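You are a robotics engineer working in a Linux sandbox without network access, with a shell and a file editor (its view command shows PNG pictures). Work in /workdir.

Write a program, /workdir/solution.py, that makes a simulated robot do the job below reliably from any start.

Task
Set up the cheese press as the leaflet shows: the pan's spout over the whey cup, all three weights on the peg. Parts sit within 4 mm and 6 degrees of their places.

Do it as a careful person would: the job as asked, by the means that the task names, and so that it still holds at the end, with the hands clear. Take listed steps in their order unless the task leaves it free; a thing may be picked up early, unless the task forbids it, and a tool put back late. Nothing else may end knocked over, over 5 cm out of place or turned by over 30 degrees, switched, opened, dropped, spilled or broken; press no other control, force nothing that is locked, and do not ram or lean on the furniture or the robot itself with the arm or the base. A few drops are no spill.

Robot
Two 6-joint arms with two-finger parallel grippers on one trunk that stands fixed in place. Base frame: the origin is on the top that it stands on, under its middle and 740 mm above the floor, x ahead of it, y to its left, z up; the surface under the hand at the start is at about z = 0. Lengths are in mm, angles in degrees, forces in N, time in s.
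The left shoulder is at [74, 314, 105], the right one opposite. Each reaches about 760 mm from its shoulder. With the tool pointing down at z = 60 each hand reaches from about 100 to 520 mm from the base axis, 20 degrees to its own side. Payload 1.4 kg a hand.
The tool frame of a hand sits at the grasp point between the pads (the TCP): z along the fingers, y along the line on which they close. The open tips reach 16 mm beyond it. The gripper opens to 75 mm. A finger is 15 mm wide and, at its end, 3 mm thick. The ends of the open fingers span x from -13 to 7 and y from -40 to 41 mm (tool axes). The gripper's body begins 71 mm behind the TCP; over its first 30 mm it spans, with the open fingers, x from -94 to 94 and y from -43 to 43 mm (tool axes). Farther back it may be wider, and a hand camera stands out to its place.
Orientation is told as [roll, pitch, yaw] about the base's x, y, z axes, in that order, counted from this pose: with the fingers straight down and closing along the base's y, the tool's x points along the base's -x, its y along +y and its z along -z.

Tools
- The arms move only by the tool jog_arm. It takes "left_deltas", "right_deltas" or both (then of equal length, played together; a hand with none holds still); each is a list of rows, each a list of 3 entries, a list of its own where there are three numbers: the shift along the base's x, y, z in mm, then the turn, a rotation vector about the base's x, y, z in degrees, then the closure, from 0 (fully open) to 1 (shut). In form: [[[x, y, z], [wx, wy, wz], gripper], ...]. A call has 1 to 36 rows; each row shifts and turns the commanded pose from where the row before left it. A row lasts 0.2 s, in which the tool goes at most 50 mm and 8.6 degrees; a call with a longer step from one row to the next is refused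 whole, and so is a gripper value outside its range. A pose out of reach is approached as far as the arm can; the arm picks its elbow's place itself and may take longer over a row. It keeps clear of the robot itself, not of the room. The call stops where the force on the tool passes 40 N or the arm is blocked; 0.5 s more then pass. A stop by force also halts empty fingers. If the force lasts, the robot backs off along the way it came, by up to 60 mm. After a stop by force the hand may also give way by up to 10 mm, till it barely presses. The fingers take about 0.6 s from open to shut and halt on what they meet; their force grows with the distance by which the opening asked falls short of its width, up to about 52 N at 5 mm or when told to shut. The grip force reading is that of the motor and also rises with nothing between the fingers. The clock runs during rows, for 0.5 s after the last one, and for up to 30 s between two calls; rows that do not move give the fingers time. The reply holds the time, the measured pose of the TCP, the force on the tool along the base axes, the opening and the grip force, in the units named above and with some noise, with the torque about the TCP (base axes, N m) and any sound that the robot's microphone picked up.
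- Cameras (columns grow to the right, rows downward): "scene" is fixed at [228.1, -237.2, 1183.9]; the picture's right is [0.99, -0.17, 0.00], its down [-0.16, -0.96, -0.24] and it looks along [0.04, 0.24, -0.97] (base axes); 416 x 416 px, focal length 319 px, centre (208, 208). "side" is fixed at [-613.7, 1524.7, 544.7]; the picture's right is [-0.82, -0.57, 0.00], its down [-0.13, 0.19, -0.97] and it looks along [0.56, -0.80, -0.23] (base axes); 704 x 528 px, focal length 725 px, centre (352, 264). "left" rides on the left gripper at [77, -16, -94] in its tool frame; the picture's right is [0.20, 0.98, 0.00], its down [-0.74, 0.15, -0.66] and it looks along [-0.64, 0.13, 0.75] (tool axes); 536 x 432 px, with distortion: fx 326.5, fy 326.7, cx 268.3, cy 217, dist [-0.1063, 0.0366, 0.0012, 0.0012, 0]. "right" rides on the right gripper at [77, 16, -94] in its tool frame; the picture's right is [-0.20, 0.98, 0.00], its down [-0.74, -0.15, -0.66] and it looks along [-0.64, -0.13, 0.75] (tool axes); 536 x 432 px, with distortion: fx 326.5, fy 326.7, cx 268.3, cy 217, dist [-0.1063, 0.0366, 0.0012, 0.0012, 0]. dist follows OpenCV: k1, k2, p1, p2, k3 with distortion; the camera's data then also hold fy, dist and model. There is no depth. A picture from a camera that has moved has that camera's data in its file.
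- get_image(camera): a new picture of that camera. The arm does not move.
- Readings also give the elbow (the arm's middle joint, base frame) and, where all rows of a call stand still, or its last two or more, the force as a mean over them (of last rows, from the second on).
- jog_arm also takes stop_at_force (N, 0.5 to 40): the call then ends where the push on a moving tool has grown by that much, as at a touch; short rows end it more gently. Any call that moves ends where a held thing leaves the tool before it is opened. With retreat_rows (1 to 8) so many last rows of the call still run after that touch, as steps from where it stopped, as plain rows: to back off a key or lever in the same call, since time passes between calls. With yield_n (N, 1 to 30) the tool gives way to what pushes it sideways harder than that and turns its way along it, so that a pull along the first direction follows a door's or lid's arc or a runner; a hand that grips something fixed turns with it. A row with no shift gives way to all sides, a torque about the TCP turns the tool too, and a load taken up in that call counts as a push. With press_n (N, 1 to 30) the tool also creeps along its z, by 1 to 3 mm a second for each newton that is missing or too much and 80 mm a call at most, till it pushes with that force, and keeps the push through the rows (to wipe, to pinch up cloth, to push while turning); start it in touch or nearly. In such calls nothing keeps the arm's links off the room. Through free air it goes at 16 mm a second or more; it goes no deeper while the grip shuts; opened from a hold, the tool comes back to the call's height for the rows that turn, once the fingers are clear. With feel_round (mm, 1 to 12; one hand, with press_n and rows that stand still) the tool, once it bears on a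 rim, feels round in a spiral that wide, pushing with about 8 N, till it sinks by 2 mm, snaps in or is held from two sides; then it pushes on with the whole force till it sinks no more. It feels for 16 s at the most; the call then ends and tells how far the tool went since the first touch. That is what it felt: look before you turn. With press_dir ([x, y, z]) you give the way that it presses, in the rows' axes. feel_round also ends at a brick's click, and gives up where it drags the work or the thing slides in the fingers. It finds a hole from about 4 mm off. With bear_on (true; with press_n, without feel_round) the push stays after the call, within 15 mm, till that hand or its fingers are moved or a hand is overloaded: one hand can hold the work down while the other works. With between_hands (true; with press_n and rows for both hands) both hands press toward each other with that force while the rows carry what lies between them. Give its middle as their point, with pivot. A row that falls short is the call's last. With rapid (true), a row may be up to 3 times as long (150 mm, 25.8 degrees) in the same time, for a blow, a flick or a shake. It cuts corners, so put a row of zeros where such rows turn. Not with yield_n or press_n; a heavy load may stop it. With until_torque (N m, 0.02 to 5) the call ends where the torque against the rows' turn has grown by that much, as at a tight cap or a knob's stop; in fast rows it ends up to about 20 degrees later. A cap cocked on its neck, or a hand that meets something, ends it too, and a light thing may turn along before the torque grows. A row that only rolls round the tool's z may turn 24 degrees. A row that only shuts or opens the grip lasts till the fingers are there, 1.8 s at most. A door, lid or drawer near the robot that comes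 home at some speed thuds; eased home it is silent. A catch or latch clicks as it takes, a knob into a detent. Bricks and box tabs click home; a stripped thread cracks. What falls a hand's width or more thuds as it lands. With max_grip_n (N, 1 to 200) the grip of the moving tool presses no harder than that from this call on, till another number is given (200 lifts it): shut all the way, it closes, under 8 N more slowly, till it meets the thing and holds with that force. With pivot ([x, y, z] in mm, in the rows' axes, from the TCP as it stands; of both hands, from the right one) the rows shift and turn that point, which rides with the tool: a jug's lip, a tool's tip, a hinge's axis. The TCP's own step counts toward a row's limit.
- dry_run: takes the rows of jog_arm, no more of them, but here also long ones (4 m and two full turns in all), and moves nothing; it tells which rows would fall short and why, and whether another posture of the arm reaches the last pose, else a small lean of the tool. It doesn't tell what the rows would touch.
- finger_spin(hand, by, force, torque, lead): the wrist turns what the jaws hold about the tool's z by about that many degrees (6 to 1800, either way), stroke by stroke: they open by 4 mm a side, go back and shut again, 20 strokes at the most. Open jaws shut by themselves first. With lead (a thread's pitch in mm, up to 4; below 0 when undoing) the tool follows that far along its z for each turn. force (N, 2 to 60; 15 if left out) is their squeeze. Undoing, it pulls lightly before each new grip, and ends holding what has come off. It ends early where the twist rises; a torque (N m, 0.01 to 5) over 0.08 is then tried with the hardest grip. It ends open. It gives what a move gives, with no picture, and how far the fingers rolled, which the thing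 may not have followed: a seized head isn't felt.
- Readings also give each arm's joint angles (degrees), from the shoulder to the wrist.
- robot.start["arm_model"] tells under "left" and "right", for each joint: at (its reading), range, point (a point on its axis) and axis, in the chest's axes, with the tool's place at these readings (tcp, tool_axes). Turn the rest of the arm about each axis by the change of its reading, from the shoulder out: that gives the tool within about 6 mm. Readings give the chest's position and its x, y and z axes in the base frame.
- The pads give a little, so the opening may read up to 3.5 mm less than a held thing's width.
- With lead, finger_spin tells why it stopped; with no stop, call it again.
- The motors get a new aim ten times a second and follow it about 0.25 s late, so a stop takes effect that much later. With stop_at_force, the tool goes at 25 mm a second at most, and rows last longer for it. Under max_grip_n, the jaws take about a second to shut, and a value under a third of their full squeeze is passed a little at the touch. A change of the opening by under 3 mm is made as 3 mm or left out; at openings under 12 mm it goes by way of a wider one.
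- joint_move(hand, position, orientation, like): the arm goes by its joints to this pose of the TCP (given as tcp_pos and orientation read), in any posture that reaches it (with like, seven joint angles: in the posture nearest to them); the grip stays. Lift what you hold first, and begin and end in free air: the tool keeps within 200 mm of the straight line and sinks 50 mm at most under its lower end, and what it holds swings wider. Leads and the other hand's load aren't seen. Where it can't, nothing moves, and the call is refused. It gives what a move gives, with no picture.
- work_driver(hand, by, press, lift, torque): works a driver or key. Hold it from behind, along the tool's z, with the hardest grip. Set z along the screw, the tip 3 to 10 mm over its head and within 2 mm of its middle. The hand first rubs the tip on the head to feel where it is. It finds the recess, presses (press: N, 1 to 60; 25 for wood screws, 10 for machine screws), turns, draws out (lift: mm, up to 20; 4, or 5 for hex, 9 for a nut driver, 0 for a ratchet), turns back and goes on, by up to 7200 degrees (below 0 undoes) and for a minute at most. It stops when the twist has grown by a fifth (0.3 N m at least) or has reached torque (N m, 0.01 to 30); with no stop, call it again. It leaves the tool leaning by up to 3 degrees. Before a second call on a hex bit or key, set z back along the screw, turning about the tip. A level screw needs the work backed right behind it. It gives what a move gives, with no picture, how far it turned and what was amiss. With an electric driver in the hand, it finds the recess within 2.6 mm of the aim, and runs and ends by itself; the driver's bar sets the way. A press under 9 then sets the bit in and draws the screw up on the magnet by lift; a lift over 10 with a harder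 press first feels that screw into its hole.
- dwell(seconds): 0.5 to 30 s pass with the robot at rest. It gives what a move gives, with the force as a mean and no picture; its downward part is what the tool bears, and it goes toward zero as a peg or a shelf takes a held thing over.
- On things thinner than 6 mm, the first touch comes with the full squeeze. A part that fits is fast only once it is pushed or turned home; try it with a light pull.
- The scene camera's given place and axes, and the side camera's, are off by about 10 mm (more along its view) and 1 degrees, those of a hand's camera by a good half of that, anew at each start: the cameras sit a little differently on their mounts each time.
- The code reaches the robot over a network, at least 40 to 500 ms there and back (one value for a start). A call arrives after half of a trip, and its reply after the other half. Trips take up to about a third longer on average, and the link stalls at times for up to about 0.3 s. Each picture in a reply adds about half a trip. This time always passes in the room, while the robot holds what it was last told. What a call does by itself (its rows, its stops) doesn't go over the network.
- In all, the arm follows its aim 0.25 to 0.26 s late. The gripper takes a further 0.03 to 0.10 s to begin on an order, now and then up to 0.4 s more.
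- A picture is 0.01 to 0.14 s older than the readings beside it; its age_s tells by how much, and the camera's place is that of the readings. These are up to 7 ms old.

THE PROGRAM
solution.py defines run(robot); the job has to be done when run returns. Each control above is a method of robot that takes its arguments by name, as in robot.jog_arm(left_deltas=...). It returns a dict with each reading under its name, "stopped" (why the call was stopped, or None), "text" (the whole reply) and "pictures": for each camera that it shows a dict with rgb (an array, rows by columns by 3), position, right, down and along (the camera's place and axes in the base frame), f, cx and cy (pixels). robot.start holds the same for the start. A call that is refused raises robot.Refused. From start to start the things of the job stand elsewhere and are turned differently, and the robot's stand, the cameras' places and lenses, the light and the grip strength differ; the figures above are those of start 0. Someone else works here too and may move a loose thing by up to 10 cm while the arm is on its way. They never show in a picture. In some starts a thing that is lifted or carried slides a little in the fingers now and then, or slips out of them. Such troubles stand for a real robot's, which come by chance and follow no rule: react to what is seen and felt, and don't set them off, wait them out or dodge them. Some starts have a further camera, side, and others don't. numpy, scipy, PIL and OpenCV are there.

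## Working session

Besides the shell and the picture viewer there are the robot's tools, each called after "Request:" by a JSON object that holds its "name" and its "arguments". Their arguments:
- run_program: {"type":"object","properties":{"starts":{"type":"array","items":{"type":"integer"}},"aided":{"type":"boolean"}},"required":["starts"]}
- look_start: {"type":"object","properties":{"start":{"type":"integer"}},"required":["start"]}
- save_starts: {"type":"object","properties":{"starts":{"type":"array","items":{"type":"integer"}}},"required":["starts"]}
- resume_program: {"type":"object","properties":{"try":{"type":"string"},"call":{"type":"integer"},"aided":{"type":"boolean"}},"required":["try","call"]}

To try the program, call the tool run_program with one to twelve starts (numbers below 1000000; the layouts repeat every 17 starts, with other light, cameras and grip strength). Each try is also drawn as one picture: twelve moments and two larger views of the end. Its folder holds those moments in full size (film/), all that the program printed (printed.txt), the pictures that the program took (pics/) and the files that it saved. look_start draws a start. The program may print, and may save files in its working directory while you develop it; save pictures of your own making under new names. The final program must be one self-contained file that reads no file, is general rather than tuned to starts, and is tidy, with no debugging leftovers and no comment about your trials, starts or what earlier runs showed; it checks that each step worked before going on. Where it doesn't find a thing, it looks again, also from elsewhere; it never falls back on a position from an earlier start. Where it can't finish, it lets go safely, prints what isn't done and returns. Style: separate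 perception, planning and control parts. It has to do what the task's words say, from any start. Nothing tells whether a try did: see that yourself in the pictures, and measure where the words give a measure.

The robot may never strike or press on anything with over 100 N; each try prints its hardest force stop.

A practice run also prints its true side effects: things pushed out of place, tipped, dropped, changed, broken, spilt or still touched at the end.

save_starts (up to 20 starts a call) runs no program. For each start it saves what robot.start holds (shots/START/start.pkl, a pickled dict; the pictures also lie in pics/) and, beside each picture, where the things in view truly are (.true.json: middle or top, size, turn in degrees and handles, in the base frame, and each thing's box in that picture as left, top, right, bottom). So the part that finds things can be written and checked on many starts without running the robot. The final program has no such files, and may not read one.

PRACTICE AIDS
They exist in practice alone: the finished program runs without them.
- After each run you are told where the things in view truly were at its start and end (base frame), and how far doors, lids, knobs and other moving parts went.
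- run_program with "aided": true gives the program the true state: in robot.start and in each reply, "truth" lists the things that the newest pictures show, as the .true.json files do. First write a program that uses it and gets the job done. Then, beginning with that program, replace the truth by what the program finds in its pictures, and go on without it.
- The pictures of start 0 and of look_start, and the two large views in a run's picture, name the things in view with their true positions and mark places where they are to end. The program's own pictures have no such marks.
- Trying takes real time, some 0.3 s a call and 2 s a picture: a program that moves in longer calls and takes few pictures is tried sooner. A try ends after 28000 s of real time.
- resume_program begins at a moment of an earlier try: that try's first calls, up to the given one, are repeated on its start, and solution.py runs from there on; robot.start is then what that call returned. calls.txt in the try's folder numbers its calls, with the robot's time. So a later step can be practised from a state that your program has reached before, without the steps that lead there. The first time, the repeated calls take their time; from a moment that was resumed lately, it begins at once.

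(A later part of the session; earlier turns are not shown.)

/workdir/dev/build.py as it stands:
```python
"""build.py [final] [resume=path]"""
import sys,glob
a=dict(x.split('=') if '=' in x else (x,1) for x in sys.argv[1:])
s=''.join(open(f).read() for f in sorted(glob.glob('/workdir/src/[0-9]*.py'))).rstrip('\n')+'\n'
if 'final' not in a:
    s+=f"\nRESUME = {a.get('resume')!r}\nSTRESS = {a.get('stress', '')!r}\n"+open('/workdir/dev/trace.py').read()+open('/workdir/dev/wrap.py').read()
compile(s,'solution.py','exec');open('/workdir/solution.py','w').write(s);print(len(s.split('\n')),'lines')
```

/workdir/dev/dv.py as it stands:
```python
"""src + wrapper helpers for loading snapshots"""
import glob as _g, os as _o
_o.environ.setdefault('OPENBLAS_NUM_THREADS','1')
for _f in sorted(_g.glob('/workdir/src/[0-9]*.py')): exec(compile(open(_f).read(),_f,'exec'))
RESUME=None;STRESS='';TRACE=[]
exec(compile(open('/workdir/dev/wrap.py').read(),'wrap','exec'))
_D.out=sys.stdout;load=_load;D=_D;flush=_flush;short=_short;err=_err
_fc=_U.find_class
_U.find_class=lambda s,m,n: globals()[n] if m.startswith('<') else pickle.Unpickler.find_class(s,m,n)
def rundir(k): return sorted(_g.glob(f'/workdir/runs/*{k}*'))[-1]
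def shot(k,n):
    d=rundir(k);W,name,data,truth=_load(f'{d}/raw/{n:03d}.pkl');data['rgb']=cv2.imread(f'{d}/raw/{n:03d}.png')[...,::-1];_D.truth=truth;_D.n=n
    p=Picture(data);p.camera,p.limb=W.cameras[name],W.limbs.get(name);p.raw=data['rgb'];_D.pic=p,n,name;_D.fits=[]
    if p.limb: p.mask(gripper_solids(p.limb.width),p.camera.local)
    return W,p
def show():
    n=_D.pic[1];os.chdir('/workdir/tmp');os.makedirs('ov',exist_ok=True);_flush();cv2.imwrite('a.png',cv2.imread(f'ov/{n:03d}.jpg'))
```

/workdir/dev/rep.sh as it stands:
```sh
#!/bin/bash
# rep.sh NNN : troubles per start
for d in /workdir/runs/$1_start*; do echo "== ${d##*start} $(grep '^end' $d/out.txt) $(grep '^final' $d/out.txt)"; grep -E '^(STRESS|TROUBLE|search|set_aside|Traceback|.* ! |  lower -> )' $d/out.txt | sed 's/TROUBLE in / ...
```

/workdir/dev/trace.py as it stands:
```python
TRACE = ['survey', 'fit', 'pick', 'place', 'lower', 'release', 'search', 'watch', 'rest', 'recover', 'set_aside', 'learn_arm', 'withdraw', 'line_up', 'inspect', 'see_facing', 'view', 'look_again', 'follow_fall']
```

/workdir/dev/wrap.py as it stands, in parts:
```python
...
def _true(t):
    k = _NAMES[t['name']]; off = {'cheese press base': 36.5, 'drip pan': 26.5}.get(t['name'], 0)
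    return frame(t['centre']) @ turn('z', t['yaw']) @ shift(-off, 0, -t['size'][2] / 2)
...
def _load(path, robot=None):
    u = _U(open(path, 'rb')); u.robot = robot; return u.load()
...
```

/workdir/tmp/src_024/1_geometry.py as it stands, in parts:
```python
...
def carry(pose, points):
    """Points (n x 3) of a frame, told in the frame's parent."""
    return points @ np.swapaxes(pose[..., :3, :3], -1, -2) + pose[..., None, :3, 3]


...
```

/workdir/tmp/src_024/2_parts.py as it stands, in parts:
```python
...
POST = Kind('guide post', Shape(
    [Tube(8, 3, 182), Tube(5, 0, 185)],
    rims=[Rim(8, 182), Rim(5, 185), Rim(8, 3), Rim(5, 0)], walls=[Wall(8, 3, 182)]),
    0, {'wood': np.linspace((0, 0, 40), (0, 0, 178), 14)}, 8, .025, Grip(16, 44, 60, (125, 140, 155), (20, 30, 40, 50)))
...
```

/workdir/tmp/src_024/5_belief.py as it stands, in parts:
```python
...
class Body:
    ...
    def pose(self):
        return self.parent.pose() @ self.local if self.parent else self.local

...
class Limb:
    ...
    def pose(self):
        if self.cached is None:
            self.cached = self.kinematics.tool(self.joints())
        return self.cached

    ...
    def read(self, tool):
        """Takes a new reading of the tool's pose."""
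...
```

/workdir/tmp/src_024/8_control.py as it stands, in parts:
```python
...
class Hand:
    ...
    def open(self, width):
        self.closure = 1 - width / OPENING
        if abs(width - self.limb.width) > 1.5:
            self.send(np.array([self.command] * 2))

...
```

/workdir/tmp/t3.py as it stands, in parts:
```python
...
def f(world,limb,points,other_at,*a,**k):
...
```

```bash
cd /workdir; W=130 N=14 dev/rep.sh 024; grep -E 'find bas|look_again' runs/024_start*/out.txt | grep -v '#5 find' | cut -c15-100 | head -40
```

```text
== 242 end #855 t1080 real2563 cpu214 final pos1.4z20 pos1.0z20 pos1.9z20 pos0.4z20 cup1.5z6 pan1.2z50y-1 mou0.4z56 fol1.0z110 blo0.4z122 pla0.7z168y0 wei1.3z234 wei0.4z208 wei1.6z182
      1 pick: Missing('the drip pan was not in sight') @['pick', 'grip', 'expect']
      1 search pan #96 t161
      1 STRESS ghost base pan
      1 line_up: Missing('the base was not in sight') @[]
      1 STRESS late base mou [-54.8 -14.7   0. ]
      1 line_up: Missing('the base was not in sight') @['line_up', 'check']
      1 search bas #187 t293
      1 STRESS ghost base pos
      1 line_up: Missing('the base was not in sight') @[]
      1 STRESS ghost base pos
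      1 line_up: Missing('the base was not in sight') @[]
      1 STRESS ghost base wei
      1 line_up: Missing('the base was not in sight') @[]
== 243 end #853 t984 real2285 cpu222 final pos1.1z20 pos0.4z20 pos1.1z20 pos0.2z20 cup1.3z6 pan0.8z50y0 mou0.1z56 fol2.1z110 blo2.7z122 pla2.7z168y0 wei2.1z234 wei1.3z208 wei3.5z182
      1 STRESS late base fol [-40.   10.7   0. ]
== 244 end #909 t1230 real2876 cpu211 final pos1.0z20 pos0.6z20 pos0.5z20 pos0.7z20 cup0.8z6 pan1.1z50y0 mou1.5z56 fol0.2z110 blo1.1z122 pla1.1z168y0 wei1.6z234 wei1.4z208 wei1.4z182
      1 pick: Stopped('the left arm stopped: stopped in row 5 (left hand): the held thing left the tool; the commanded pose is now the mea
      1 search pan #92 t158
      1 STRESS late base blo [-52.9  52.9   0. ]
      1 STRESS ghost base blo
      1 line_up: Missing('the base was not in sight') @[]
      1 search bas #323 t468
== 245 end #842 t1000 real2380 cpu227 final pos0.2z20 pos1.1z20 pos0.9z20 pos1.5z20 cup1.1z6 pan0.9z50y0 mou1.5z56 fol1.2z110 blo2.3z122 pla1.7z168y1 wei2.1z208 wei0.7z234 wei0.7z182
      1 place: Stopped('the right arm stopped: stopped in row 5 (right hand): the held thing left the tool; the commanded pose is now the 
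      1 search pan #91 t154
      1 STRESS late base mou [-19.8  73.8   0. ]
      2 place: Trouble('the cheese mould lies badly in the hand') @['place', 'plan_placing']
      1 set_aside mou #163 t247
      1 line_up: Missing('the base was not in sight') @['line_up', 'check']
      1 search bas #225 t316
== 246 end #812 t1043 real2399 cpu185 final pos1.3z20 pos1.0z20 pos0.8z20 pos0.6z20 cup1.9z6 pan1.5z50y0 mou2.4z56 fol0.5z110 blo1.0z122 pla2.2z168y0 wei3.2z234 wei2.6z208 wei3.2z182
== 247 end #991 t1372 real3438 cpu275 final pos3.3z20t2 pos5.0z20t3 pos0.6z20 pos2.8z20t2 cup0.5z6 pan2.1z50y0 mou0.6z56 fol1.4z110 blo2.3z122 pla4.9z168y3 wei469.2z8 wei6.2z208 wei6.3z182
      1 STRESS ghost base pos
      1 line_up: Missing('the base was not in sight') @[]
      1 STRESS late base wei [-49.8  13.4   0. ]
      1 line_up: Missing('the base was not in sight') @['line_up', 'check']
      1 search bas #779 t982
      1 line_up: Missing('the base was not in sight') @['line_up', 'check']
      1 search bas #799 t1031
      1 set_aside wei #804 t1048
      1 line_up: Missing('the base was not in sight') @['line_up', 'check']
      1 search bas #855 t1122
      1 line_up: Missing('the base was not in sight') @['line_up', 'check']
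      1 search bas #871 t1165
      1 set_aside wei #877 t1183
      1 line_up: Missing('the base was not in sight') @['line_up', 'check']
242/out.txt:look_again pan #89 t150
242/out.txt:  look_again -> False
242/out.txt:look_again bas #121 t209
242/out.txt:look_again bas #182 t285
242/out.txt:  look_again -> False
242/out.txt:  #194 find bas True [369.4 111.1   0. ] [2,-8,0|0/0]
242/out.txt:look_again bas #423 t583
242/out.txt:look_again bas #566 t748
242/out.txt:look_again bas #687 t895
244/out.txt:look_again bas #320 t465
244/out.txt:  look_again -> False
244/out.txt:  #330 find bas True [281.8 133.1   0. ] [-0,1,0|0/0]
245/out.txt:look_again bas #220 t308
245/out.txt:  look_again -> False
245/out.txt:  #230 find bas True [257.7 104.1   0. ] [-2,0,0|0/0]
247/out.txt:look_again bas #435 t572
247/out.txt:look_again bas #774 t974
247/out.txt:  look_again -> False
247/out.txt:  #784 find bas True [388.3 181.2  -0. ] [56,-12,0|0/0]
247/out.txt:look_again bas #794 t1020
247/out.txt:  look_again -> False
247/out.txt:  #804 find bas True [388.6 180.5  -0. ] [59,-13,0|0/0]
247/out.txt:look_again bas #850 t1114
247/out.txt:  look_again -> False
247/out.txt:  #860 find bas True [388.5 180.3  -0. ] [59,-13,0|0/0]
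247/out.txt:look_again bas #866 t1156
247/out.txt:  look_again -> False
247/out.txt:  #877 find bas True [388.4 180.3  -0. ] [59,-13,0|0/0]
247/out.txt:look_again bas #926 t1257
247/out.txt:  look_again -> False
247/out.txt:  #937 find bas True [385.4 188.9  -0. ] [15,30,-0|0/0]
247/out.txt:look_again bas #945 t1302
```

```bash
cd /workdir; cat dev/drift.py | head -24; python3 dev/drift.py 024 2>&1 | cut -c1-220 | head -30; for r in 024_start243 024_start246 022_start235; do echo $r; awk '/^fit pla/{p=1} p' runs/$r/out.txt | grep -E 'misfit|^fit' | tr '\n' ' ' | sed 's/  */ /g; s/fit \(pla\|wei\)/\n&/g'; echo; done
```

```text
"""drift.py NNN.. : true offsets of mould / follower / block from the base axis after each step"""
src=open('/workdir/dev/jumps.py').read();exec(src[:src.index('for k in sys.argv')])
for k in sys.argv[1:]:
  for d in sorted(_g.glob(f'/workdir/runs/{k}_start*')):
    log=open(d+'/out.txt').read()
    fits=[(int(n),w) for w,n in re.findall(r'^(?:fit (\w+)|inspect) +#(\d+)',log,re.M)]
    ns=sorted(int(f.split('/')[-1][:-4]) for f in _g.glob(d+'/raw/*.pkl'));cur={};out=[]
    marks={}
    for (n,w),(n2,w2) in zip(fits,fits[1:]):
        if w in('mou','fol','blo') or w2 in('pla','') or w=='pla': marks[max(x for x in ns if x<=n2)]=w
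    for n in ns:
        if not any(0<=m-n<9 for m in marks) and n>40: continue
        for t in U(open(f'{d}/raw/{n:03d}.pkl','rb')).load()[3] or []:
            if t['name'] in _NAMES: cur[t['name']]=t
        if n in marks:
            b=inverse(_true(cur['cheese press base']))
            o=[norm((b@_true(cur[x]))[:2,3]) for x in('filled cheese mould','round follower','pusher block')]
            out.append(marks[n]+':'+'/'.join(f'{x:.1f}' for x in o if x<20))
    print(d[-3:],*out)
242 mou:0.4 fol:0.4/0.7 blo:0.4/1.0/0.4 pos:0.4/1.0/0.4 pla:0.4/1.0/0.4 wei:0.4/1.0/0.4
243 mou:2.3 fol:1.1/2.3 blo:0.1/0.9/0.9 pos:0.1/0.9/0.9 pla:0.1/0.9/0.9 wei:0.1/2.1/2.7
244 mou:0.9 fol:1.5/0.2 blo:1.5/0.2/1.5 pos:1.5/0.2/1.5 pla:1.5/0.2/1.1 wei:1.5/0.2/1.1
245 mou:1.5 fol:1.5/1.2 blo:1.5/1.2/2.3 pos:1.5/1.2/2.3 pla:1.5/1.2/2.3 wei:1.5/1.2/2.3
246 mou:2.1 fol:2.1/0.4 blo:2.1/0.8/1.3 pos:2.4/1.0/1.9 pla:2.4/1.0/1.9 wei:2.4/0.5/1.0
247 mou:1.6 fol:0.9/1.5 blo:0.9/0.6/1.4 pos:0.9/0.6/1.4 pla:0.9/0.6/1.4
024_start243

fit pla #564 t664 lower misfit [1.1 1.4 0.3] fit misfit [1.3 0.9 0.2] 
fit wei #616 t727 lower misfit [0.4 1.4 1. ] fit misfit [1.7 1. 0.2] 
fit wei #684 t792 lower misfit [0.4 0. 0.2] fit misfit [0.6 0.6 0.6] 
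fit wei #738 t856 lower misfit [0.9 1.6 0.5] lower misfit [1. 0.6 0.2] fit misfit [1.5 1.2 0.2] 
024_start246

fit pla #557 t736 lower misfit [1.2 1.3 0.3] fit misfit [1.1 1. 0.1] 
fit wei #621 t820 lower misfit [1. 1. 0.1] fit misfit [0.6 1.2 0.2] 
fit wei #685 t897 lower misfit [0.4 2.6 0.2] fit misfit [1.7 1.4 0.2] 
fit wei #735 t953 lower misfit [1.8 1.5 0.4] fit misfit [0.7 2. 0.4] 
022_start235

fit pla #604 t891 lower misfit [0.1 0.7 0.2] fit misfit [0.3 0.4 0.1] 
fit wei #656 t967 lower misfit [1.2 0.7 0.6] fit misfit [ 1.4 -0.1 0.2] 
fit wei #735 t1096 lower misfit [1.5 0.7 0.7] fit misfit [ 1. -0.5 0.3] 
fit wei #799 t1179 lower misfit [1.3 0.4 0.1] fit misfit [1.3 0.3 0.2] 
```

```bash
cd /workdir; cat > dev/platebias.py <<'E'
exec(open('/workdir/dev/dv.py').read())
import re
_log=lambda *a:None
rows=[]
for k in sys.argv[1:]:
  for d in sorted(_g.glob(f'/workdir/runs/{k}_start*')):
    log=open(d+'/out.txt').read()
    if 'The' not in log and 'inspect' not in log: continue
    marks=[int(n) for n in re.findall(r'^(?:fit wei|inspect) +#(\d+)',log,re.M)]
    ns=sorted(int(f.split('/')[-1][:-4]) for f in _g.glob(d+'/raw/*.pkl'))
    tb=next(t for t in _load(f'{d}/raw/{ns[0]:03d}.pkl')[3] if t['name']=='cheese press base');out=[];row=[]
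    for m in (marks[0],marks[-1]):
        n=max(x for x in ns if x<=m);W,_,_,tr=_load(f'{d}/raw/{n:03d}.pkl')
        tp=[t for t in tr if t['name']=='pressing plate'];tb=next((t for t in tr if t['name']=='cheese press base'),tb)
        if not tp: break
        true=(_true(tp[0])-_true(tb))[:2,3];b,pl=W.things[:2];bel=(pl.pose()-b.pose())[:2,3]
        posts=np.mean([(carry(t.pose(),np.array([(0,0,155.)]))[0]-b.pose()[:3,3])[:2] for t in W.things if t.kind is POST],0)
        out.append(f'true{true} bel{bel} posts{posts}');row+=[true,bel,posts]
    if len(row)==6: rows.append(row);print(d[-3:],*out)
R=np.array(rows);np.set_printoptions(precision=2)
for i,w in((0,'placed'),(3,'end')):
    print(w,'true mean',R[:,i].mean(0),'rms',np.sqrt((R[:,i]**2).mean(0)),'| bel-true mean',(R[:,i+1]-R[:,i]).mean(0),'sd',(R[:,i+1]-R[:,i]).std(0),'| bel-posts-true mean',(R[:,i+1]-R[:,i+2]-R[:,i]).mean(0),'sd',(R[:,i+1]-R[:,i+2]-R[:,i]).std(0))
E
python3 dev/platebias.py 021 022 023 024 2>&1 | tail -32 | cut -c1-190
```

```text
217 true[-1.   1.2] bel[0.4 2.2] posts[ 0.9 -0.2] true[-1.   0.2] bel[ 1. -0.] posts[ 0.9 -0.2]
218 true[0.1 0.7] bel[ 0.5 -0.7] posts[ 0.6 -0.6] true[0.1 0.7] bel[ 0.7 -0.5] posts[ 0.5 -0.5]
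219 true[ 0.8 -1.6] bel[ 0.1 -2.4] posts[0.4 0.4] true[ 0.8 -0.6] bel[ 1.4 -2. ] posts[0.6 0.4]
220 true[1.7 1. ] bel[1.8 1.3] posts[ 1.3 -0.2] true[0.7 1. ] bel[1.5 1.1] posts[ 1.4 -0. ]
221 true[ 1.1 -1.1] bel[ 1.9 -0.1] posts[ 0.4 -0.5] true[ 1.1 -1.1] bel[ 1.3 -1.7] posts[ 0.3 -0.5]
222 true[-1.4 -0.2] bel[0.4 1.1] posts[ 0.5 -0.2] true[-0.4 -0.2] bel[ 0.9 -0.9] posts[ 0.5 -0.3]
223 true[-0.4  1.5] bel[-0.1  1.3] posts[0.6 0. ] true[-0.4  0.5] bel[ 1.2 -0. ] posts[0.6 0.1]
224 true[-1.1 -0.7] bel[ 0.1 -2. ] posts[ 0.2 -0.2] true[ 0.9 -1.7] bel[ 2.4 -1.8] posts[ 0.3 -0.5]
225 true[-0.2 -0.4] bel[0.3 0.5] posts[1.4 0.2] true[-0.2 -0.4] bel[ 1.2 -0. ] posts[1.  0.1]
226 true[-1.1  0.1] bel[-0.9  1.1] posts[ 0.6 -0.1] true[-0.1  0.1] bel[0.8 0.1] posts[ 0.8 -0.1]
227 true[-1.1  0.9] bel[-1.   2.5] posts[1.1 0.5] true[-0.1 -0.1] bel[1.4 0. ] posts[1.  0.6]
228 true[-1.3  1.2] bel[-1.5  0.3] posts[ 0.8 -0.1] true[-1.3  1.2] bel[ 0.  -0.3] posts[0.8 0.1]
229 true[0.1 0.5] bel[1.3 1.7] posts[1.2 0. ] true[0.1 0.5] bel[ 3.  -0.1] posts[1.2 0. ]
230 true[ 0.3 -1.5] bel[ 1.5 -0.6] posts[ 0.8 -0. ] true[ 1.3 -0.5] bel[ 2.1 -0.4] posts[0.9 0. ]
231 true[-1.9  0.6] bel[-0.6  1.1] posts[-0.3  0. ] true[ 0.1 -0.4] bel[0.9 0.3] posts[-0.4  0.1]
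232 true[-1.1  0.1] bel[-0.4  0.3] posts[ 0.3 -0.5] true[-1.1 -0.9] bel[ 0.1 -0.3] posts[ 0.3 -0.5]
233 true[-1.1 -1.1] bel[-1.  -1.1] posts[0.5 0.1] true[-1.1 -1.1] bel[-0.2  0. ] posts[0.6 0.2]
234 true[2.  1.2] bel[2.8 2. ] posts[0.5 0.1] true[1.  1.2] bel[2.2 0.5] posts[0.5 0.1]
235 true[0.1 0.7] bel[0.6 0.1] posts[0.6 0.1] true[-0.9  1.7] bel[ 3.7 -2.8] posts[ 0.7 -0.1]
237 true[0.7 1. ] bel[1.6 1.8] posts[ 1.3 -0.1] true[1.7 0. ] bel[1.7 0.5] posts[1.6 0. ]
239 true[-0.4  0.8] bel[-0.8  0.7] posts[-0.1  0.2] true[-0.4 -0.2] bel[ 0.6 -0. ] posts[-0.1  0.2]
240 true[0.6 0.5] bel[1.2 0.3] posts[ 0.5 -0.2] true[0.6 0.5] bel[ 2.1 -0.3] posts[ 0.5 -0.1]
241 true[-1.1 -0.7] bel[-0.1 -1.3] posts[1.1 0.7] true[-1.1 -1.7] bel[ 0.7 -0.4] posts[1.1 0.7]
242 true[-0.2  0.6] bel[1.5 1.9] posts[1.6 0.4] true[-0.2  0.6] bel[0.9 0.6] posts[1.2 0.4]
243 true[-1.1  0.1] bel[-0.9  0.7] posts[ 0.8 -0.1] true[ 1.9 -1.9] bel[ 1.9 -1.2] posts[ 0.7 -0.2]
244 true[-0.1 -1.1] bel[0.5 0.4] posts[0.4 0.8] true[-0.1 -1.1] bel[ 2.  -1.1] posts[0.6 0.6]
245 true[1.7 0.2] bel[ 1.  -0.4] posts[ 0.5 -0.3] true[1.7 0.2] bel[ 1.7 -1. ] posts[ 0.5 -0.4]
246 true[1.1 0.5] bel[1.6 1.3] posts[1.  0.4] true[2.1 0.5] bel[ 2.1 -0.1] posts[1.  0.4]
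placed true mean [-0.16  0.18] rms [1.05 0.89] | bel-true mean [0.58 0.32] sd [0.63 0.84] | bel-posts-true mean [-0.12  0.3 ] sd [0.7  0.82]
end true mean [ 0.2  -0.11] rms [1.   0.92] | bel-true mean [ 1.21 -0.33] sd [0.94 1.07] | bel-posts-true mean [ 0.51 -0.36] sd [1.   1.05]
```

```bash
cd /workdir; python3 dev/build.py final; python3 dev/lint.py | head -3; cp solution.py tmp/final_025.py; md5sum solution.py
```

```text
2269 lines
unused def run
[(1692, 'def open(self, width):'), (1875, 'self.hands[limb].open(OPENING)'), (2263, "print(f'Stopped: {trouble}.')"), (2266, "print('Not in place:', ', '.join(thing.kind.name for thing, _ in job.t"), (2268, "print('The cheese press is set up.')")]
fb6334e77c3ae54f7c197ade205ae32c  solution.py
```

Request:
{"name": "run_program", "arguments": {"starts": [1001,1002,1003,1004,1005,1006,1007,1008,1009,1010,1011,1012]}}

```text
start 1001: the program ran to its end; ended at 1120 s after 818 calls; force stops 0; side effects: none; picture: runs/025_start1001/film.png
truly, at the start (base frame, mm): cheese press base middle [326.0, 71.0, 27.0], turned -103.0 degrees; guide post middle [505.0, 550.0, 101.0], turned -90.0 degrees; guide post middle [505.0, 495.0, 101.0], turned -90.0 degrees; guide post middle [505.0, 440.0, 101.0], turned -90.0 degrees; guide post middle [505.0, 392.0, 101.0], turned -101.0 degrees; whey cup middle [293.0, -474.0, 28.0], turned 20.0 degrees; drip pan middle [257.0, -218.0, 18.0], turned 116.0 degrees; filled cheese mould middle [420.0, -280.0, 48.0], turned -90.0 degrees; round follower middle [432.0, -494.0, 27.0], turned 61.0 degrees; pusher block middle [293.0, -392.0, 31.0], turned -70.0 degrees; pressing plate middle [330.0, 470.0, 61.0], turned -90.0 degrees; iron weight middle [260.0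, 307.0, 21.0], turned 122.0 degrees; iron weight middle [385.0, 297.0, 21.0], turned -98.0 degrees; iron weight middle [470.0, 313.0, 21.0], turned -90.0 degrees; right press board middle [345.0, -365.0, 4.0], turned -90.0 degrees; left press board middle [390.0, 425.0, 17.0], turned -90.0 degrees
truly, at the end (base frame, mm): cheese press base middle [326.0, 71.0, 27.0], turned -103.0 degrees; guide post middle [290.0, 190.0, 113.0], turned -149.0 degrees; guide post middle [258.0, 49.0, 113.0], turned -176.0 degrees; guide post middle [410.0, 163.0, 113.0], turned -132.0 degrees; guide post middle [378.0, 22.0, 113.0], turned 156.0 degrees; whey cup middle [307.0, -18.0, 26.0], turned 162.0 degrees; drip pan middle [327.0, 80.0, 60.0], turned -103.0 degrees; filled cheese mould middle [335.0, 107.0, 96.0], turned -37.0 degrees; round follower middle [335.0, 106.0, 129.0], turned 130.0 degrees; pusher block middle [336.0, 106.0, 145.0], turned -5.0 degrees; pressing plate middle [334.0, 105.0, 220.0], turned -103.0 degrees; iron weight middle [333.0, 106.0, 247.0], turned 50.0 degrees; iron weight middle [335.0, 105.0, 221.0], turned -96.0 degrees; iron weight middle [335.0, 104.0, 195.0], turned -107.0 degrees; right press board middle [345.0, -365.0, 4.0], turned -90.0 degrees; left press board middle [390.0, 425.0, 17.0], turned -90.0 degrees
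The cheese press is set up.

start 1002: the program ran to its end; ended at 853 s after 765 calls; force stops 0; side effects: none; picture: runs/025_start1002/film.png
truly, at the start (base frame, mm): cheese press base middle [246.0, 102.0, 27.0], turned -122.0 degrees; guide post middle [505.0, 550.0, 101.0], turned -90.0 degrees; guide post middle [505.0, 495.0, 101.0], turned -90.0 degrees; guide post middle [505.0, 440.0, 101.0], turned -90.0 degrees; guide post middle [505.0, 385.0, 101.0], turned -90.0 degrees; whey cup middle [268.0, -490.0, 28.0], turned 81.0 degrees; drip pan middle [257.0, -214.0, 18.0], turned -61.0 degrees; filled cheese mould middle [411.0, -234.0, 48.0], turned -178.0 degrees; round follower middle [448.0, -485.0, 27.0], turned -173.0 degrees; pusher block middle [183.0, -462.0, 28.0], turned 26.0 degrees; pressing plate middle [286.0, 470.0, 61.0], turned -156.0 degrees; iron weight middle [290.0, 313.0, 21.0], turned -90.0 degrees; iron weight middle [380.0, 313.0, 21.0], turned -90.0 degrees; iron weight middle [469.0, 289.0, 21.0], turned -140.0 degrees; right press board middle [345.0, -365.0, 4.0], turned -90.0 degrees; left press board middle [390.0, 425.0, 17.0], turned -90.0 degrees
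truly, at the end (base frame, mm): cheese press base middle [246.0, 102.0, 27.0], turned -122.0 degrees; guide post middle [252.0, 227.0, 113.0], turned -134.0 degrees; guide post middle [175.0, 106.0, 113.0], turned -177.0 degrees; guide post middle [357.0, 161.0, 113.0], turned -133.0 degrees; guide post middle [280.0, 39.0, 113.0], turned -147.0 degrees; whey cup middle [197.0, 24.0, 26.0], turned -173.0 degrees; drip pan middle [251.0, 111.0, 60.0], turned -123.0 degrees; filled cheese mould middle [266.0, 133.0, 96.0], turned -124.0 degrees; round follower middle [266.0, 135.0, 129.0], turned -87.0 degrees; pusher block middle [265.0, 134.0, 145.0], turned -143.0 degrees; pressing plate middle [264.0, 135.0, 220.0], turned 58.0 degrees; iron weight middle [263.0, 136.0, 247.0], turned -59.0 degrees; iron weight middle [263.0, 136.0, 221.0], turned -88.0 degrees; iron weight middle [264.0, 137.0, 195.0], turned -178.0 degrees; right press board middle [345.0, -365.0, 4.0], turned -90.0 degrees; left press board middle [390.0, 425.0, 17.0], turned -90.0 degrees
The cheese press is set up.

start 1003: the program ran to its end; ended at 1178 s after 839 calls; force stops 0; side effects: none; picture: runs/025_start1003/film.png
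truly, at the start (base frame, mm): cheese press base middle [297.0, 138.0, 27.0], turned -8.0 degrees; guide post middle [504.0, 553.0, 101.0], turned -90.0 degrees; guide post middle [504.0, 498.0, 101.0], turned -90.0 degrees; guide post middle [504.0, 443.0, 101.0], turned -90.0 degrees; guide post middle [504.0, 388.0, 101.0], turned -90.0 degrees; whey cup middle [231.0, -482.0, 28.0], turned -23.0 degrees; drip pan middle [267.0, -210.0, 18.0], turned -114.0 degrees; filled cheese mould middle [429.0, -242.0, 48.0], turned -159.0 degrees; round follower middle [430.0, -395.0, 27.0], turned -90.0 degrees; pusher block middle [322.0, -391.0, 31.0], turned 161.0 degrees; pressing plate middle [329.0, 472.0, 61.0], turned -90.0 degrees; iron weight middle [226.0, 312.0, 18.0], turned 40.0 degrees; iron weight middle [313.0, 291.0, 21.0], turned -180.0 degrees; iron weight middle [469.0, 316.0, 21.0], turned -90.0 degrees; right press board middle [345.0, -365.0, 4.0], turned -90.0 degrees; left press board middle [389.0, 427.0, 17.0], turned -90.0 degrees
truly, at the end (base frame, mm): cheese press base middle [297.0, 138.0, 27.0], turned -8.0 degrees; guide post middle [198.0, 214.0, 113.0], turned -149.0 degrees; guide post middle [182.0, 91.0, 113.0], turned -168.0 degrees; guide post middle [341.0, 195.0, 113.0], turned -128.0 degrees; guide post middle [324.0, 72.0, 113.0], turned -128.0 degrees; whey cup middle [388.0, 125.0, 26.0], turned 138.0 degrees; drip pan middle [288.0, 139.0, 60.0], turned -7.0 degrees; filled cheese mould middle [261.0, 144.0, 96.0], turned -104.0 degrees; round follower middle [260.0, 144.0, 129.0], turned 6.0 degrees; pusher block middle [260.0, 143.0, 145.0], turned -93.0 degrees; pressing plate middle [261.0, 142.0, 220.0],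 turned 172.0 degrees; iron weight middle [261.0, 143.0, 247.0], turned -29.0 degrees; iron weight middle [262.0, 143.0, 221.0], turned -169.0 degrees; iron weight middle [260.0, 143.0, 195.0], turned -94.0 degrees; right press board middle [345.0, -365.0, 4.0], turned -90.0 degrees; left press board middle [389.0, 427.0, 17.0], turned -90.0 degrees
The cheese press is set up.

start 1004: the program ran to its end; ended at 1133 s after 812 calls; force stops 0; side effects: none; picture: runs/025_start1004/film.png
truly, at the start (base frame, mm): cheese press base middle [395.0, 76.0, 27.0], turned -97.0 degrees; guide post middle [505.0, 550.0, 101.0], turned -90.0 degrees; guide post middle [505.0, 495.0, 101.0], turned -90.0 degrees; guide post middle [505.0, 440.0, 101.0], turned -90.0 degrees; guide post middle [505.0, 385.0, 101.0], turned -90.0 degrees; whey cup middle [210.0, -462.0, 28.0], turned -7.0 degrees; drip pan middle [248.0, -215.0, 18.0], turned -56.0 degrees; filled cheese mould middle [420.0, -280.0, 48.0], turned -90.0 degrees; round follower middle [430.0, -395.0, 27.0], turned -90.0 degrees; pusher block middle [440.0, -530.0, 28.0], turned -143.0 degrees; pressing plate middle [303.0, 447.0, 61.0], turned 3.0 degrees; iron weight middle [290.0, 313.0, 21.0], turned -90.0 degrees; iron weight middle [380.0, 313.0, 21.0], turned -90.0 degrees; iron weight middle [470.0, 313.0, 21.0], turned -90.0 degrees; right press board middle [345.0, -365.0, 4.0], turned -90.0 degrees; left press board middle [390.0, 425.0, 17.0], turned -90.0 degrees
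truly, at the end (base frame, mm): cheese press base middle [395.0, 76.0, 27.0], turned -97.0 degrees; guide post middle [346.0, 191.0, 113.0], turned -144.0 degrees; guide post middle [328.0, 48.0, 113.0], turned -152.0 degrees; guide post middle [469.0, 176.0, 113.0], turned -124.0 degrees; guide post middle [452.0, 33.0, 113.0], turned -132.0 degrees; whey cup middle [382.0, -15.0, 26.0], turned 136.0 degrees; drip pan middle [396.0, 86.0, 60.0], turned -97.0 degrees; filled cheese mould middle [400.0, 111.0, 96.0], turned -47.0 degrees; round follower middle [399.0, 110.0, 129.0], turned -34.0 degrees; pusher block middle [399.0, 109.0, 145.0], turned -54.0 degrees; pressing plate middle [400.0, 111.0, 220.0], turned -97.0 degrees; iron weight middle [399.0, 111.0, 247.0], turned -147.0 degrees; iron weight middle [399.0, 112.0, 221.0], turned -117.0 degrees; iron weight middle [400.0, 111.0, 195.0], turned -123.0 degrees; right press board middle [345.0, -365.0, 4.0], turned -90.0 degrees; left press board middle [390.0, 425.0, 17.0], turned -90.0 degrees
The cheese press is set up.

start 1005: the program ran to its end; ended at 1314 s after 820 calls; force stops 0; side effects: none; picture: runs/025_start1005/film.png
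truly, at the start (base frame, mm): cheese press base middle [333.0, 94.0, 27.0], turned 176.0 degrees; guide post middle [503.0, 552.0, 101.0], turned -89.0 degrees; guide post middle [504.0, 497.0, 101.0], turned -89.0 degrees; guide post middle [505.0, 442.0, 101.0], turned -89.0 degrees; guide post middle [506.0, 387.0, 101.0], turned -89.0 degrees; whey cup middle [295.0, -484.0, 28.0], turned -174.0 degrees; drip pan middle [238.0, -339.0, 18.0], turned 61.0 degrees; filled cheese mould middle [402.0, -284.0, 48.0], turned -86.0 degrees; round follower middle [419.0, -398.0, 27.0], turned -86.0 degrees; pusher block middle [180.0, -511.0, 28.0], turned -109.0 degrees; pressing plate middle [357.0, 476.0, 61.0], turned -86.0 degrees; iron weight middle [250.0, 316.0, 21.0], turned -59.0 degrees; iron weight middle [388.0, 294.0, 21.0], turned -21.0 degrees; iron weight middle [472.0, 314.0, 21.0], turned -89.0 degrees; right press board middle [333.0, -374.0, 4.0], turned -86.0 degrees; left press board middle [390.0, 425.0, 17.0], turned -89.0 degrees
truly, at the end (base frame, mm): cheese press base middle [333.0, 94.0, 27.0], turned 176.0 degrees; guide post middle [302.0, 159.0, 113.0], turned -150.0 degrees; guide post middle [293.0, 35.0, 113.0], turned -159.0 degrees; guide post middle [445.0, 149.0, 113.0], turned -124.0 degrees; guide post middle [436.0, 25.0, 113.0], turned -134.0 degrees; whey cup middle [241.0, 100.0, 26.0], turned -146.0 degrees; drip pan middle [343.0, 94.0, 60.0], turned 174.0 degrees; filled cheese mould middle [368.0, 92.0, 96.0], turned -57.0 degrees; round follower middle [369.0, 92.0, 129.0], turned -23.0 degrees; pusher block middle [368.0, 91.0, 145.0], turned 31.0 degrees; pressing plate middle [368.0, 92.0, 220.0], turned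 176.0 degrees; iron weight middle [367.0, 91.0, 247.0], turned -161.0 degrees; iron weight middle [368.0, 91.0, 221.0], turned -63.0 degrees; iron weight middle [369.0, 91.0, 195.0], turned -112.0 degrees; right press board middle [333.0, -374.0, 4.0], turned -86.0 degrees; left press board middle [390.0, 425.0, 17.0], turned -89.0 degrees
The cheese press is set up.

start 1006: the program ran to its end; ended at 1238 s after 973 calls; force stops 0; side effects: none; picture: runs/025_start1006/film.png
truly, at the start (base frame, mm): cheese press base middle [330.0, 217.0, 27.0], turned -171.0 degrees; guide post middle [482.0, 638.0, 101.0], turned -90.0 degrees; guide post middle [481.0, 583.0, 101.0], turned -90.0 degrees; guide post middle [481.0, 528.0, 101.0], turned -90.0 degrees; guide post middle [481.0, 473.0, 101.0], turned -90.0 degrees; whey cup middle [182.0, -383.0, 25.0], turned -25.0 degrees; drip pan middle [207.0, -218.0, 18.0], turned -106.0 degrees; filled cheese mould middle [432.0, -182.0, 48.0], turned -174.0 degrees; round follower middle [430.0, -295.0, 27.0], turned -90.0 degrees; pusher block middle [408.0, -389.0, 31.0], turned -171.0 degrees; pressing plate middle [327.0, 574.0, 61.0], turned 5.0 degrees; iron weight middle [265.0, 402.0, 21.0], turned -90.0 degrees; iron weight middle [355.0, 402.0, 21.0], turned -90.0 degrees; iron weight middle [445.0, 401.0, 21.0], turned -90.0 degrees; right press board middle [345.0, -265.0, 4.0], turned -90.0 degrees; left press board middle [366.0, 514.0, 17.0], turned -90.0 degrees
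truly, at the end (base frame, mm): cheese press base middle [330.0, 217.0, 27.0], turned -171.0 degrees; guide post middle [285.0, 272.0, 113.0], turned -129.0 degrees; guide post middle [305.0, 150.0, 113.0], turned -156.0 degrees; guide post middle [426.0, 295.0, 113.0], turned -129.0 degrees; guide post middle [447.0, 173.0, 113.0], turned -118.0 degrees; whey cup middle [238.0, 202.0, 26.0], turned -151.0 degrees; drip pan middle [339.0, 218.0, 60.0], turned -170.0 degrees; filled cheese mould middle [366.0, 223.0, 96.0], turned -97.0 degrees; round follower middle [365.0, 222.0, 129.0], turned -34.0 degrees; pusher block middle [365.0, 222.0, 145.0], turned -107.0 degrees; pressing plate middle [366.0, 222.0, 220.0], turned 10.0 degrees; iron weight middle [367.0, 223.0, 247.0], turned -85.0 degrees; iron weight middle [366.0, 222.0, 221.0], turned -125.0 degrees; iron weight middle [367.0, 223.0, 195.0], turned -114.0 degrees; right press board middle [345.0, -265.0, 4.0], turned -90.0 degrees; left press board middle [366.0, 514.0, 17.0], turned -90.0 degrees
The cheese press is set up.

start 1007: the program ran to its end; ended at 970 s after 806 calls; force stops 0; side effects: none; picture: runs/025_start1007/film.png
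truly, at the start (base frame, mm): cheese press base middle [363.0, 83.0, 27.0], turned -95.0 degrees; guide post middle [482.0, 548.0, 101.0], turned -87.0 degrees; guide post middle [485.0, 493.0, 101.0], turned -87.0 degrees; guide post middle [488.0, 438.0, 101.0], turned -87.0 degrees; guide post middle [490.0, 383.0, 101.0], turned -87.0 degrees; whey cup middle [255.0, -470.0, 28.0], turned -90.0 degrees; drip pan middle [237.0, -329.0, 18.0], turned 84.0 degrees; filled cheese mould middle [420.0, -280.0, 48.0], turned -90.0 degrees; round follower middle [430.0, -395.0, 27.0], turned -90.0 degrees; pusher block middle [377.0, -512.0, 31.0], turned 82.0 degrees; pressing plate middle [344.0, 465.0, 61.0], turned 12.0 degrees; iron weight middle [279.0, 301.0, 21.0], turned -87.0 degrees; iron weight middle [359.0, 320.0, 21.0], turned 87.0 degrees; iron weight middle [459.0, 309.0, 21.0], turned -87.0 degrees; right press board middle [345.0, -365.0, 4.0], turned -90.0 degrees; left press board middle [373.0, 417.0, 17.0], turned -87.0 degrees
truly, at the end (base frame, mm): cheese press base middle [363.0, 83.0, 27.0], turned -95.0 degrees; guide post middle [312.0, 198.0, 113.0], turned -141.0 degrees; guide post middle [298.0, 53.0, 113.0], turned -156.0 degrees; guide post middle [435.0, 186.0, 113.0], turned -116.0 degrees; guide post middle [421.0, 42.0, 113.0], turned -136.0 degrees; whey cup middle [354.0, -7.0, 26.0], turned 43.0 degrees; drip pan middle [363.0, 93.0, 60.0], turned -96.0 degrees; filled cheese mould middle [366.0, 120.0, 96.0], turned -38.0 degrees; round follower middle [367.0, 119.0, 129.0], turned -18.0 degrees; pusher block middle [367.0, 120.0, 145.0], turned 179.0 degrees; pressing plate middle [368.0, 119.0, 220.0], turned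 -95.0 degrees; iron weight middle [367.0, 118.0, 247.0], turned -79.0 degrees; iron weight middle [367.0, 118.0, 221.0], turned 80.0 degrees; iron weight middle [368.0, 118.0, 195.0], turned -129.0 degrees; right press board middle [345.0, -365.0, 4.0], turned -90.0 degrees; left press board middle [373.0, 417.0, 17.0], turned -87.0 degrees
The cheese press is set up.

start 1008: the program ran to its end; ended at 1032 s after 813 calls; force stops 0; side effects: none; picture: runs/025_start1008/film.png
truly, at the start (base frame, mm): cheese press base middle [350.0, 171.0, 27.0], turned 159.0 degrees; guide post middle [511.0, 607.0, 101.0], turned -92.0 degrees; guide post middle [509.0, 552.0, 101.0], turned -92.0 degrees; guide post middle [508.0, 497.0, 101.0], turned -92.0 degrees; guide post middle [506.0, 442.0, 101.0], turned -92.0 degrees; whey cup middle [317.0, -440.0, 28.0], turned -160.0 degrees; drip pan middle [231.0, -260.0, 18.0], turned 131.0 degrees; filled cheese mould middle [409.0, -183.0, 48.0], turned -147.0 degrees; round follower middle [430.0, -345.0, 27.0], turned -90.0 degrees; pusher block middle [465.0, -451.0, 31.0], turned -91.0 degrees; pressing plate middle [334.0, 532.0, 61.0], turned -92.0 degrees; iron weight middle [232.0, 371.0, 20.0], turned -60.0 degrees; iron weight middle [368.0, 357.0, 21.0], turned -1.0 degrees; iron weight middle [447.0, 355.0, 21.0], turned -12.0 degrees; right press board middle [345.0, -315.0, 4.0], turned -90.0 degrees; left press board middle [392.0, 485.0, 17.0], turned -92.0 degrees
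truly, at the end (base frame, mm): cheese press base middle [350.0, 171.0, 27.0], turned 159.0 degrees; guide post middle [340.0, 241.0, 113.0], turned -141.0 degrees; guide post middle [294.0, 125.0, 113.0], turned -166.0 degrees; guide post middle [474.0, 190.0, 113.0], turned -136.0 degrees; guide post middle [429.0, 73.0, 113.0], turned -141.0 degrees; whey cup middle [265.0, 204.0, 26.0], turned -42.0 degrees; drip pan middle [359.0, 168.0, 60.0], turned 159.0 degrees; filled cheese mould middle [384.0, 158.0, 96.0], turned -105.0 degrees; round follower middle [386.0, 159.0, 129.0], turned -37.0 degrees; pusher block middle [386.0, 158.0, 145.0], turned -33.0 degrees; pressing plate middle [386.0, 158.0, 220.0], turned 159.0 degrees; iron weight middle [385.0, 159.0, 247.0], turned -56.0 degrees; iron weight middle [386.0, 157.0, 221.0], turned -47.0 degrees; iron weight middle [387.0, 158.0, 195.0], turned -48.0 degrees; right press board middle [345.0, -315.0, 4.0], turned -90.0 degrees; left press board middle [392.0, 485.0, 17.0], turned -92.0 degrees
truly, parts that move: pastry box right side turns from 90 (shut) to 0 (open) degrees: 0 at the start, 0 to 0 on the way, 0 at the end; pastry box right back ear turns from 90 (shut) to 0 (open) degrees: 0 at the start, 0 to 0 on the way, 0 at the end
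The cheese press is set up.

start 1009: the program ran to its end; ended at 981 s after 774 calls; force stops 0; side effects: none; picture: runs/025_start1009/film.png
truly, at the start (base frame, mm): cheese press base middle [246.0, 127.0, 27.0], turned -172.0 degrees; guide post middle [500.0, 552.0, 101.0], turned -89.0 degrees; guide post middle [501.0, 497.0, 101.0], turned -89.0 degrees; guide post middle [502.0, 442.0, 101.0], turned -89.0 degrees; guide post middle [502.0, 387.0, 101.0], turned -89.0 degrees; whey cup middle [325.0, -268.0, 28.0], turned -14.0 degrees; drip pan middle [186.0, -210.0, 17.0], turned 97.0 degrees; filled cheese mould middle [294.0, -400.0, 48.0], turned -95.0 degrees; round follower middle [428.0, -405.0, 27.0], turned -90.0 degrees; pusher block middle [431.0, -488.0, 31.0], turned 83.0 degrees; pressing plate middle [307.0, 466.0, 61.0], turned 95.0 degrees; iron weight middle [257.0, 295.0, 21.0], turned -63.0 degrees; iron weight middle [356.0, 303.0, 21.0], turned -1.0 degrees; iron weight middle [441.0, 295.0, 21.0], turned -66.0 degrees; right press board middle [343.0, -375.0, 4.0], turned -90.0 degrees; left press board middle [387.0, 426.0, 17.0], turned -89.0 degrees
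truly, at the end (base frame, mm): cheese press base middle [246.0, 127.0, 27.0], turned -172.0 degrees; guide post middle [203.0, 183.0, 113.0], turned -153.0 degrees; guide post middle [220.0, 60.0, 113.0], turned -178.0 degrees; guide post middle [346.0, 202.0, 113.0], turned -128.0 degrees; guide post middle [361.0, 80.0, 113.0], turned -138.0 degrees; whey cup middle [155.0, 115.0, 26.0], turned 129.0 degrees; drip pan middle [256.0, 128.0, 60.0], turned -172.0 degrees; filled cheese mould middle [283.0, 133.0, 96.0], turned -11.0 degrees; round follower middle [282.0, 132.0, 129.0], turned -8.0 degrees; pusher block middle [281.0, 133.0, 145.0], turned 171.0 degrees; pressing plate middle [281.0, 131.0, 220.0], turned 7.0 degrees; iron weight middle [280.0, 132.0, 247.0], turned -45.0 degrees; iron weight middle [281.0, 130.0, 221.0], turned -8.0 degrees; iron weight middle [283.0, 132.0, 195.0], turned -73.0 degrees; right press board middle [343.0, -375.0, 4.0], turned -90.0 degrees; left press board middle [387.0, 426.0, 17.0], turned -89.0 degrees
The cheese press is set up.

start 1010: the program ran to its end; ended at 895 s after 763 calls; force stops 0; side effects: none; picture: runs/025_start1010/film.png
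truly, at the start (base frame, mm): cheese press base middle [223.0, 100.0, 27.0], turned -174.0 degrees; guide post middle [505.0, 500.0, 101.0], turned -90.0 degrees; guide post middle [505.0, 445.0, 101.0], turned -90.0 degrees; guide post middle [505.0, 390.0, 101.0], turned -90.0 degrees; guide post middle [505.0, 335.0, 101.0], turned -90.0 degrees; whey cup middle [193.0, -533.0, 28.0], turned 43.0 degrees; drip pan middle [236.0, -262.0, 18.0], turned -158.0 degrees; filled cheese mould middle [400.0, -319.0, 48.0], turned -87.0 degrees; round follower middle [417.0, -433.0, 27.0], turned -87.0 degrees; pusher block middle [328.0, -521.0, 31.0], turned -15.0 degrees; pressing plate middle [242.0, 441.0, 61.0], turned -92.0 degrees; iron weight middle [397.0, 342.0, 21.0], turned -116.0 degrees; iron weight middle [380.0, 263.0, 21.0], turned -90.0 degrees; iron weight middle [470.0, 263.0, 21.0], turned -90.0 degrees; right press board middle [330.0, -408.0, 4.0], turned -87.0 degrees; left press board middle [390.0, 375.0, 17.0], turned -90.0 degrees
truly, at the end (base frame, mm): cheese press base middle [223.0, 100.0, 27.0], turned -174.0 degrees; guide post middle [181.0, 158.0, 113.0], turned -153.0 degrees; guide post middle [324.0, 174.0, 113.0], turned -134.0 degrees; guide post middle [194.0, 35.0, 113.0], turned -164.0 degrees; guide post middle [338.0, 51.0, 113.0], turned -144.0 degrees; whey cup middle [133.0, 90.0, 26.0], turned 109.0 degrees; drip pan middle [232.0, 102.0, 60.0], turned -173.0 degrees; filled cheese mould middle [259.0, 105.0, 96.0], turned -19.0 degrees; round follower middle [260.0, 104.0, 129.0], turned -6.0 degrees; pusher block middle [259.0, 104.0, 145.0], turned 96.0 degrees; pressing plate middle [259.0, 104.0, 220.0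], turned -173.0 degrees; iron weight middle [258.0, 105.0, 221.0], turned 165.0 degrees; iron weight middle [259.0, 105.0, 247.0], turned -113.0 degrees; iron weight middle [260.0, 104.0, 195.0], turned -104.0 degrees; right press board middle [330.0, -408.0, 4.0], turned -87.0 degrees; left press board middle [390.0, 375.0, 17.0], turned -90.0 degrees
The cheese press is set up.

start 1011: the program ran to its end; ended at 952 s after 776 calls; force stops 0; side effects: none; picture: runs/025_start1011/film.png
truly, at the start (base frame, mm): cheese press base middle [374.0, 163.0, 27.0], turned 108.0 degrees; guide post middle [505.0, 650.0, 101.0], turned -90.0 degrees; guide post middle [505.0, 595.0, 101.0], turned -90.0 degrees; guide post middle [505.0, 540.0, 101.0], turned -90.0 degrees; guide post middle [505.0, 485.0, 101.0], turned -90.0 degrees; whey cup middle [292.0, -352.0, 28.0], turned 116.0 degrees; drip pan middle [230.0, -212.0, 18.0], turned 154.0 degrees; filled cheese mould middle [411.0, -178.0, 48.0], turned -89.0 degrees; round follower middle [427.0, -314.0, 27.0], turned -43.0 degrees; pusher block middle [370.0, -424.0, 28.0], turned -178.0 degrees; pressing plate middle [330.0, 570.0, 61.0], turned -90.0 degrees; iron weight middle [241.0, 423.0, 21.0], turned 165.0 degrees; iron weight middle [380.0, 413.0, 21.0], turned -90.0 degrees; iron weight middle [470.0, 413.0, 21.0], turned -90.0 degrees; right press board middle [338.0, -264.0, 4.0], turned -89.0 degrees; left press board middle [390.0, 525.0, 17.0], turned -90.0 degrees
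truly, at the end (base frame, mm): cheese press base middle [374.0, 163.0, 27.0], turned 108.0 degrees; guide post middle [305.0, 178.0, 113.0], turned -155.0 degrees; guide post middle [422.0, 217.0, 113.0], turned -139.0 degrees; guide post middle [350.0, 41.0, 113.0], turned -170.0 degrees; guide post middle [467.0, 80.0, 113.0], turned -127.0 degrees; whey cup middle [344.0, 249.0, 26.0], turned -11.0 degrees; drip pan middle [378.0, 154.0, 60.0], turned 109.0 degrees; filled cheese mould middle [385.0, 129.0, 96.0], turned -53.0 degrees; round follower middle [385.0, 128.0, 129.0], turned 10.0 degrees; pusher block middle [385.0, 128.0, 145.0], turned -75.0 degrees; pressing plate middle [385.0, 128.0, 220.0], turned 109.0 degrees; iron weight middle [384.0, 128.0, 247.0], turned 63.0 degrees; iron weight middle [386.0, 127.0, 221.0], turned -137.0 degrees; iron weight middle [384.0, 128.0, 195.0], turned -133.0 degrees; right press board middle [338.0, -264.0, 4.0], turned -89.0 degrees; left press board middle [390.0, 525.0, 17.0], turned -90.0 degrees
The cheese press is set up.

start 1012: the program ran to its end; ended at 938 s after 836 calls; force stops 0; side effects: none; picture: runs/025_start1012/film.png
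truly, at the start (base frame, mm): cheese press base middle [334.0, 157.0, 27.0], turned -88.0 degrees; guide post middle [500.0, 642.0, 101.0], turned -89.0 degrees; guide post middle [500.0, 587.0, 101.0], turned -89.0 degrees; guide post middle [501.0, 532.0, 101.0], turned -89.0 degrees; guide post middle [502.0, 477.0, 101.0], turned -89.0 degrees; whey cup middle [292.0, -378.0, 28.0], turned -30.0 degrees; drip pan middle [202.0, -231.0, 18.0], turned 97.0 degrees; filled cheese mould middle [420.0, -180.0, 48.0], turned -90.0 degrees; round follower middle [385.0, -291.0, 27.0], turned -85.0 degrees; pusher block middle [455.0, -399.0, 31.0], turned 72.0 degrees; pressing plate middle [296.0, 565.0, 61.0], turned -8.0 degrees; iron weight middle [278.0, 400.0, 21.0], turned -5.0 degrees; iron weight middle [379.0, 403.0, 21.0], turned -89.0 degrees; iron weight middle [469.0, 405.0, 21.0], turned -89.0 degrees; right press board middle [345.0, -265.0, 4.0], turned -90.0 degrees; left press board middle [387.0, 515.0, 17.0], turned -89.0 degrees
truly, at the end (base frame, mm): cheese press base middle [334.0, 157.0, 27.0], turned -88.0 degrees; guide post middle [268.0, 262.0, 113.0], turned -137.0 degrees; guide post middle [274.0, 119.0, 113.0], turned -172.0 degrees; guide post middle [391.0, 267.0, 113.0], turned -123.0 degrees; guide post middle [398.0, 124.0, 113.0], turned -149.0 degrees; whey cup middle [337.0, 66.0, 26.0], turned 82.0 degrees; drip pan middle [333.0, 166.0, 60.0], turned -88.0 degrees; filled cheese mould middle [334.0, 194.0, 96.0], turned -55.0 degrees; round follower middle [332.0, 194.0, 129.0], turned -22.0 degrees; pusher block middle [332.0, 194.0, 145.0], turned 145.0 degrees; pressing plate middle [332.0, 193.0, 220.0], turned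 -88.0 degrees; iron weight middle [333.0, 194.0, 247.0], turned -8.0 degrees; iron weight middle [333.0, 193.0, 221.0], turned -127.0 degrees; iron weight middle [331.0, 194.0, 195.0], turned -132.0 degrees; right press board middle [345.0, -265.0, 4.0], turned -90.0 degrees; left press board middle [387.0, 515.0, 17.0], turned -89.0 degrees
The cheese press is set up.
```

```bash
cd /workdir; md5sum solution.py; ls runs/025_start1002 runs/025_start1002/film; ls runs/025_start1002/pics | head -5; ls runs/025_start1002/pics | wc -l; tail -3 runs/025_start1002/calls.txt | cut -c1-200; grep -rl "truly, at the end" runs/025_start1002 | head
```

```text
fb6334e77c3ae54f7c197ade205ae32c  solution.py
runs/025_start1002:
calls.txt
film
film.png
pics
printed.txt
solution.py

runs/025_start1002/film:
00_0s.png
01_40s.png
02_70s.png
03_108s.png
04_156s.png
05_219s.png
06_272s.png
07_375s.png
08_517s.png
09_681s.png
10_756s.png
11_853s.png
000_left.json
000_left.png
000_right.json
000_right.png
000_scene.json
400
763 846.9 s get_image
764 848.2 s dry_run
765 852.6 s jog_arm
```

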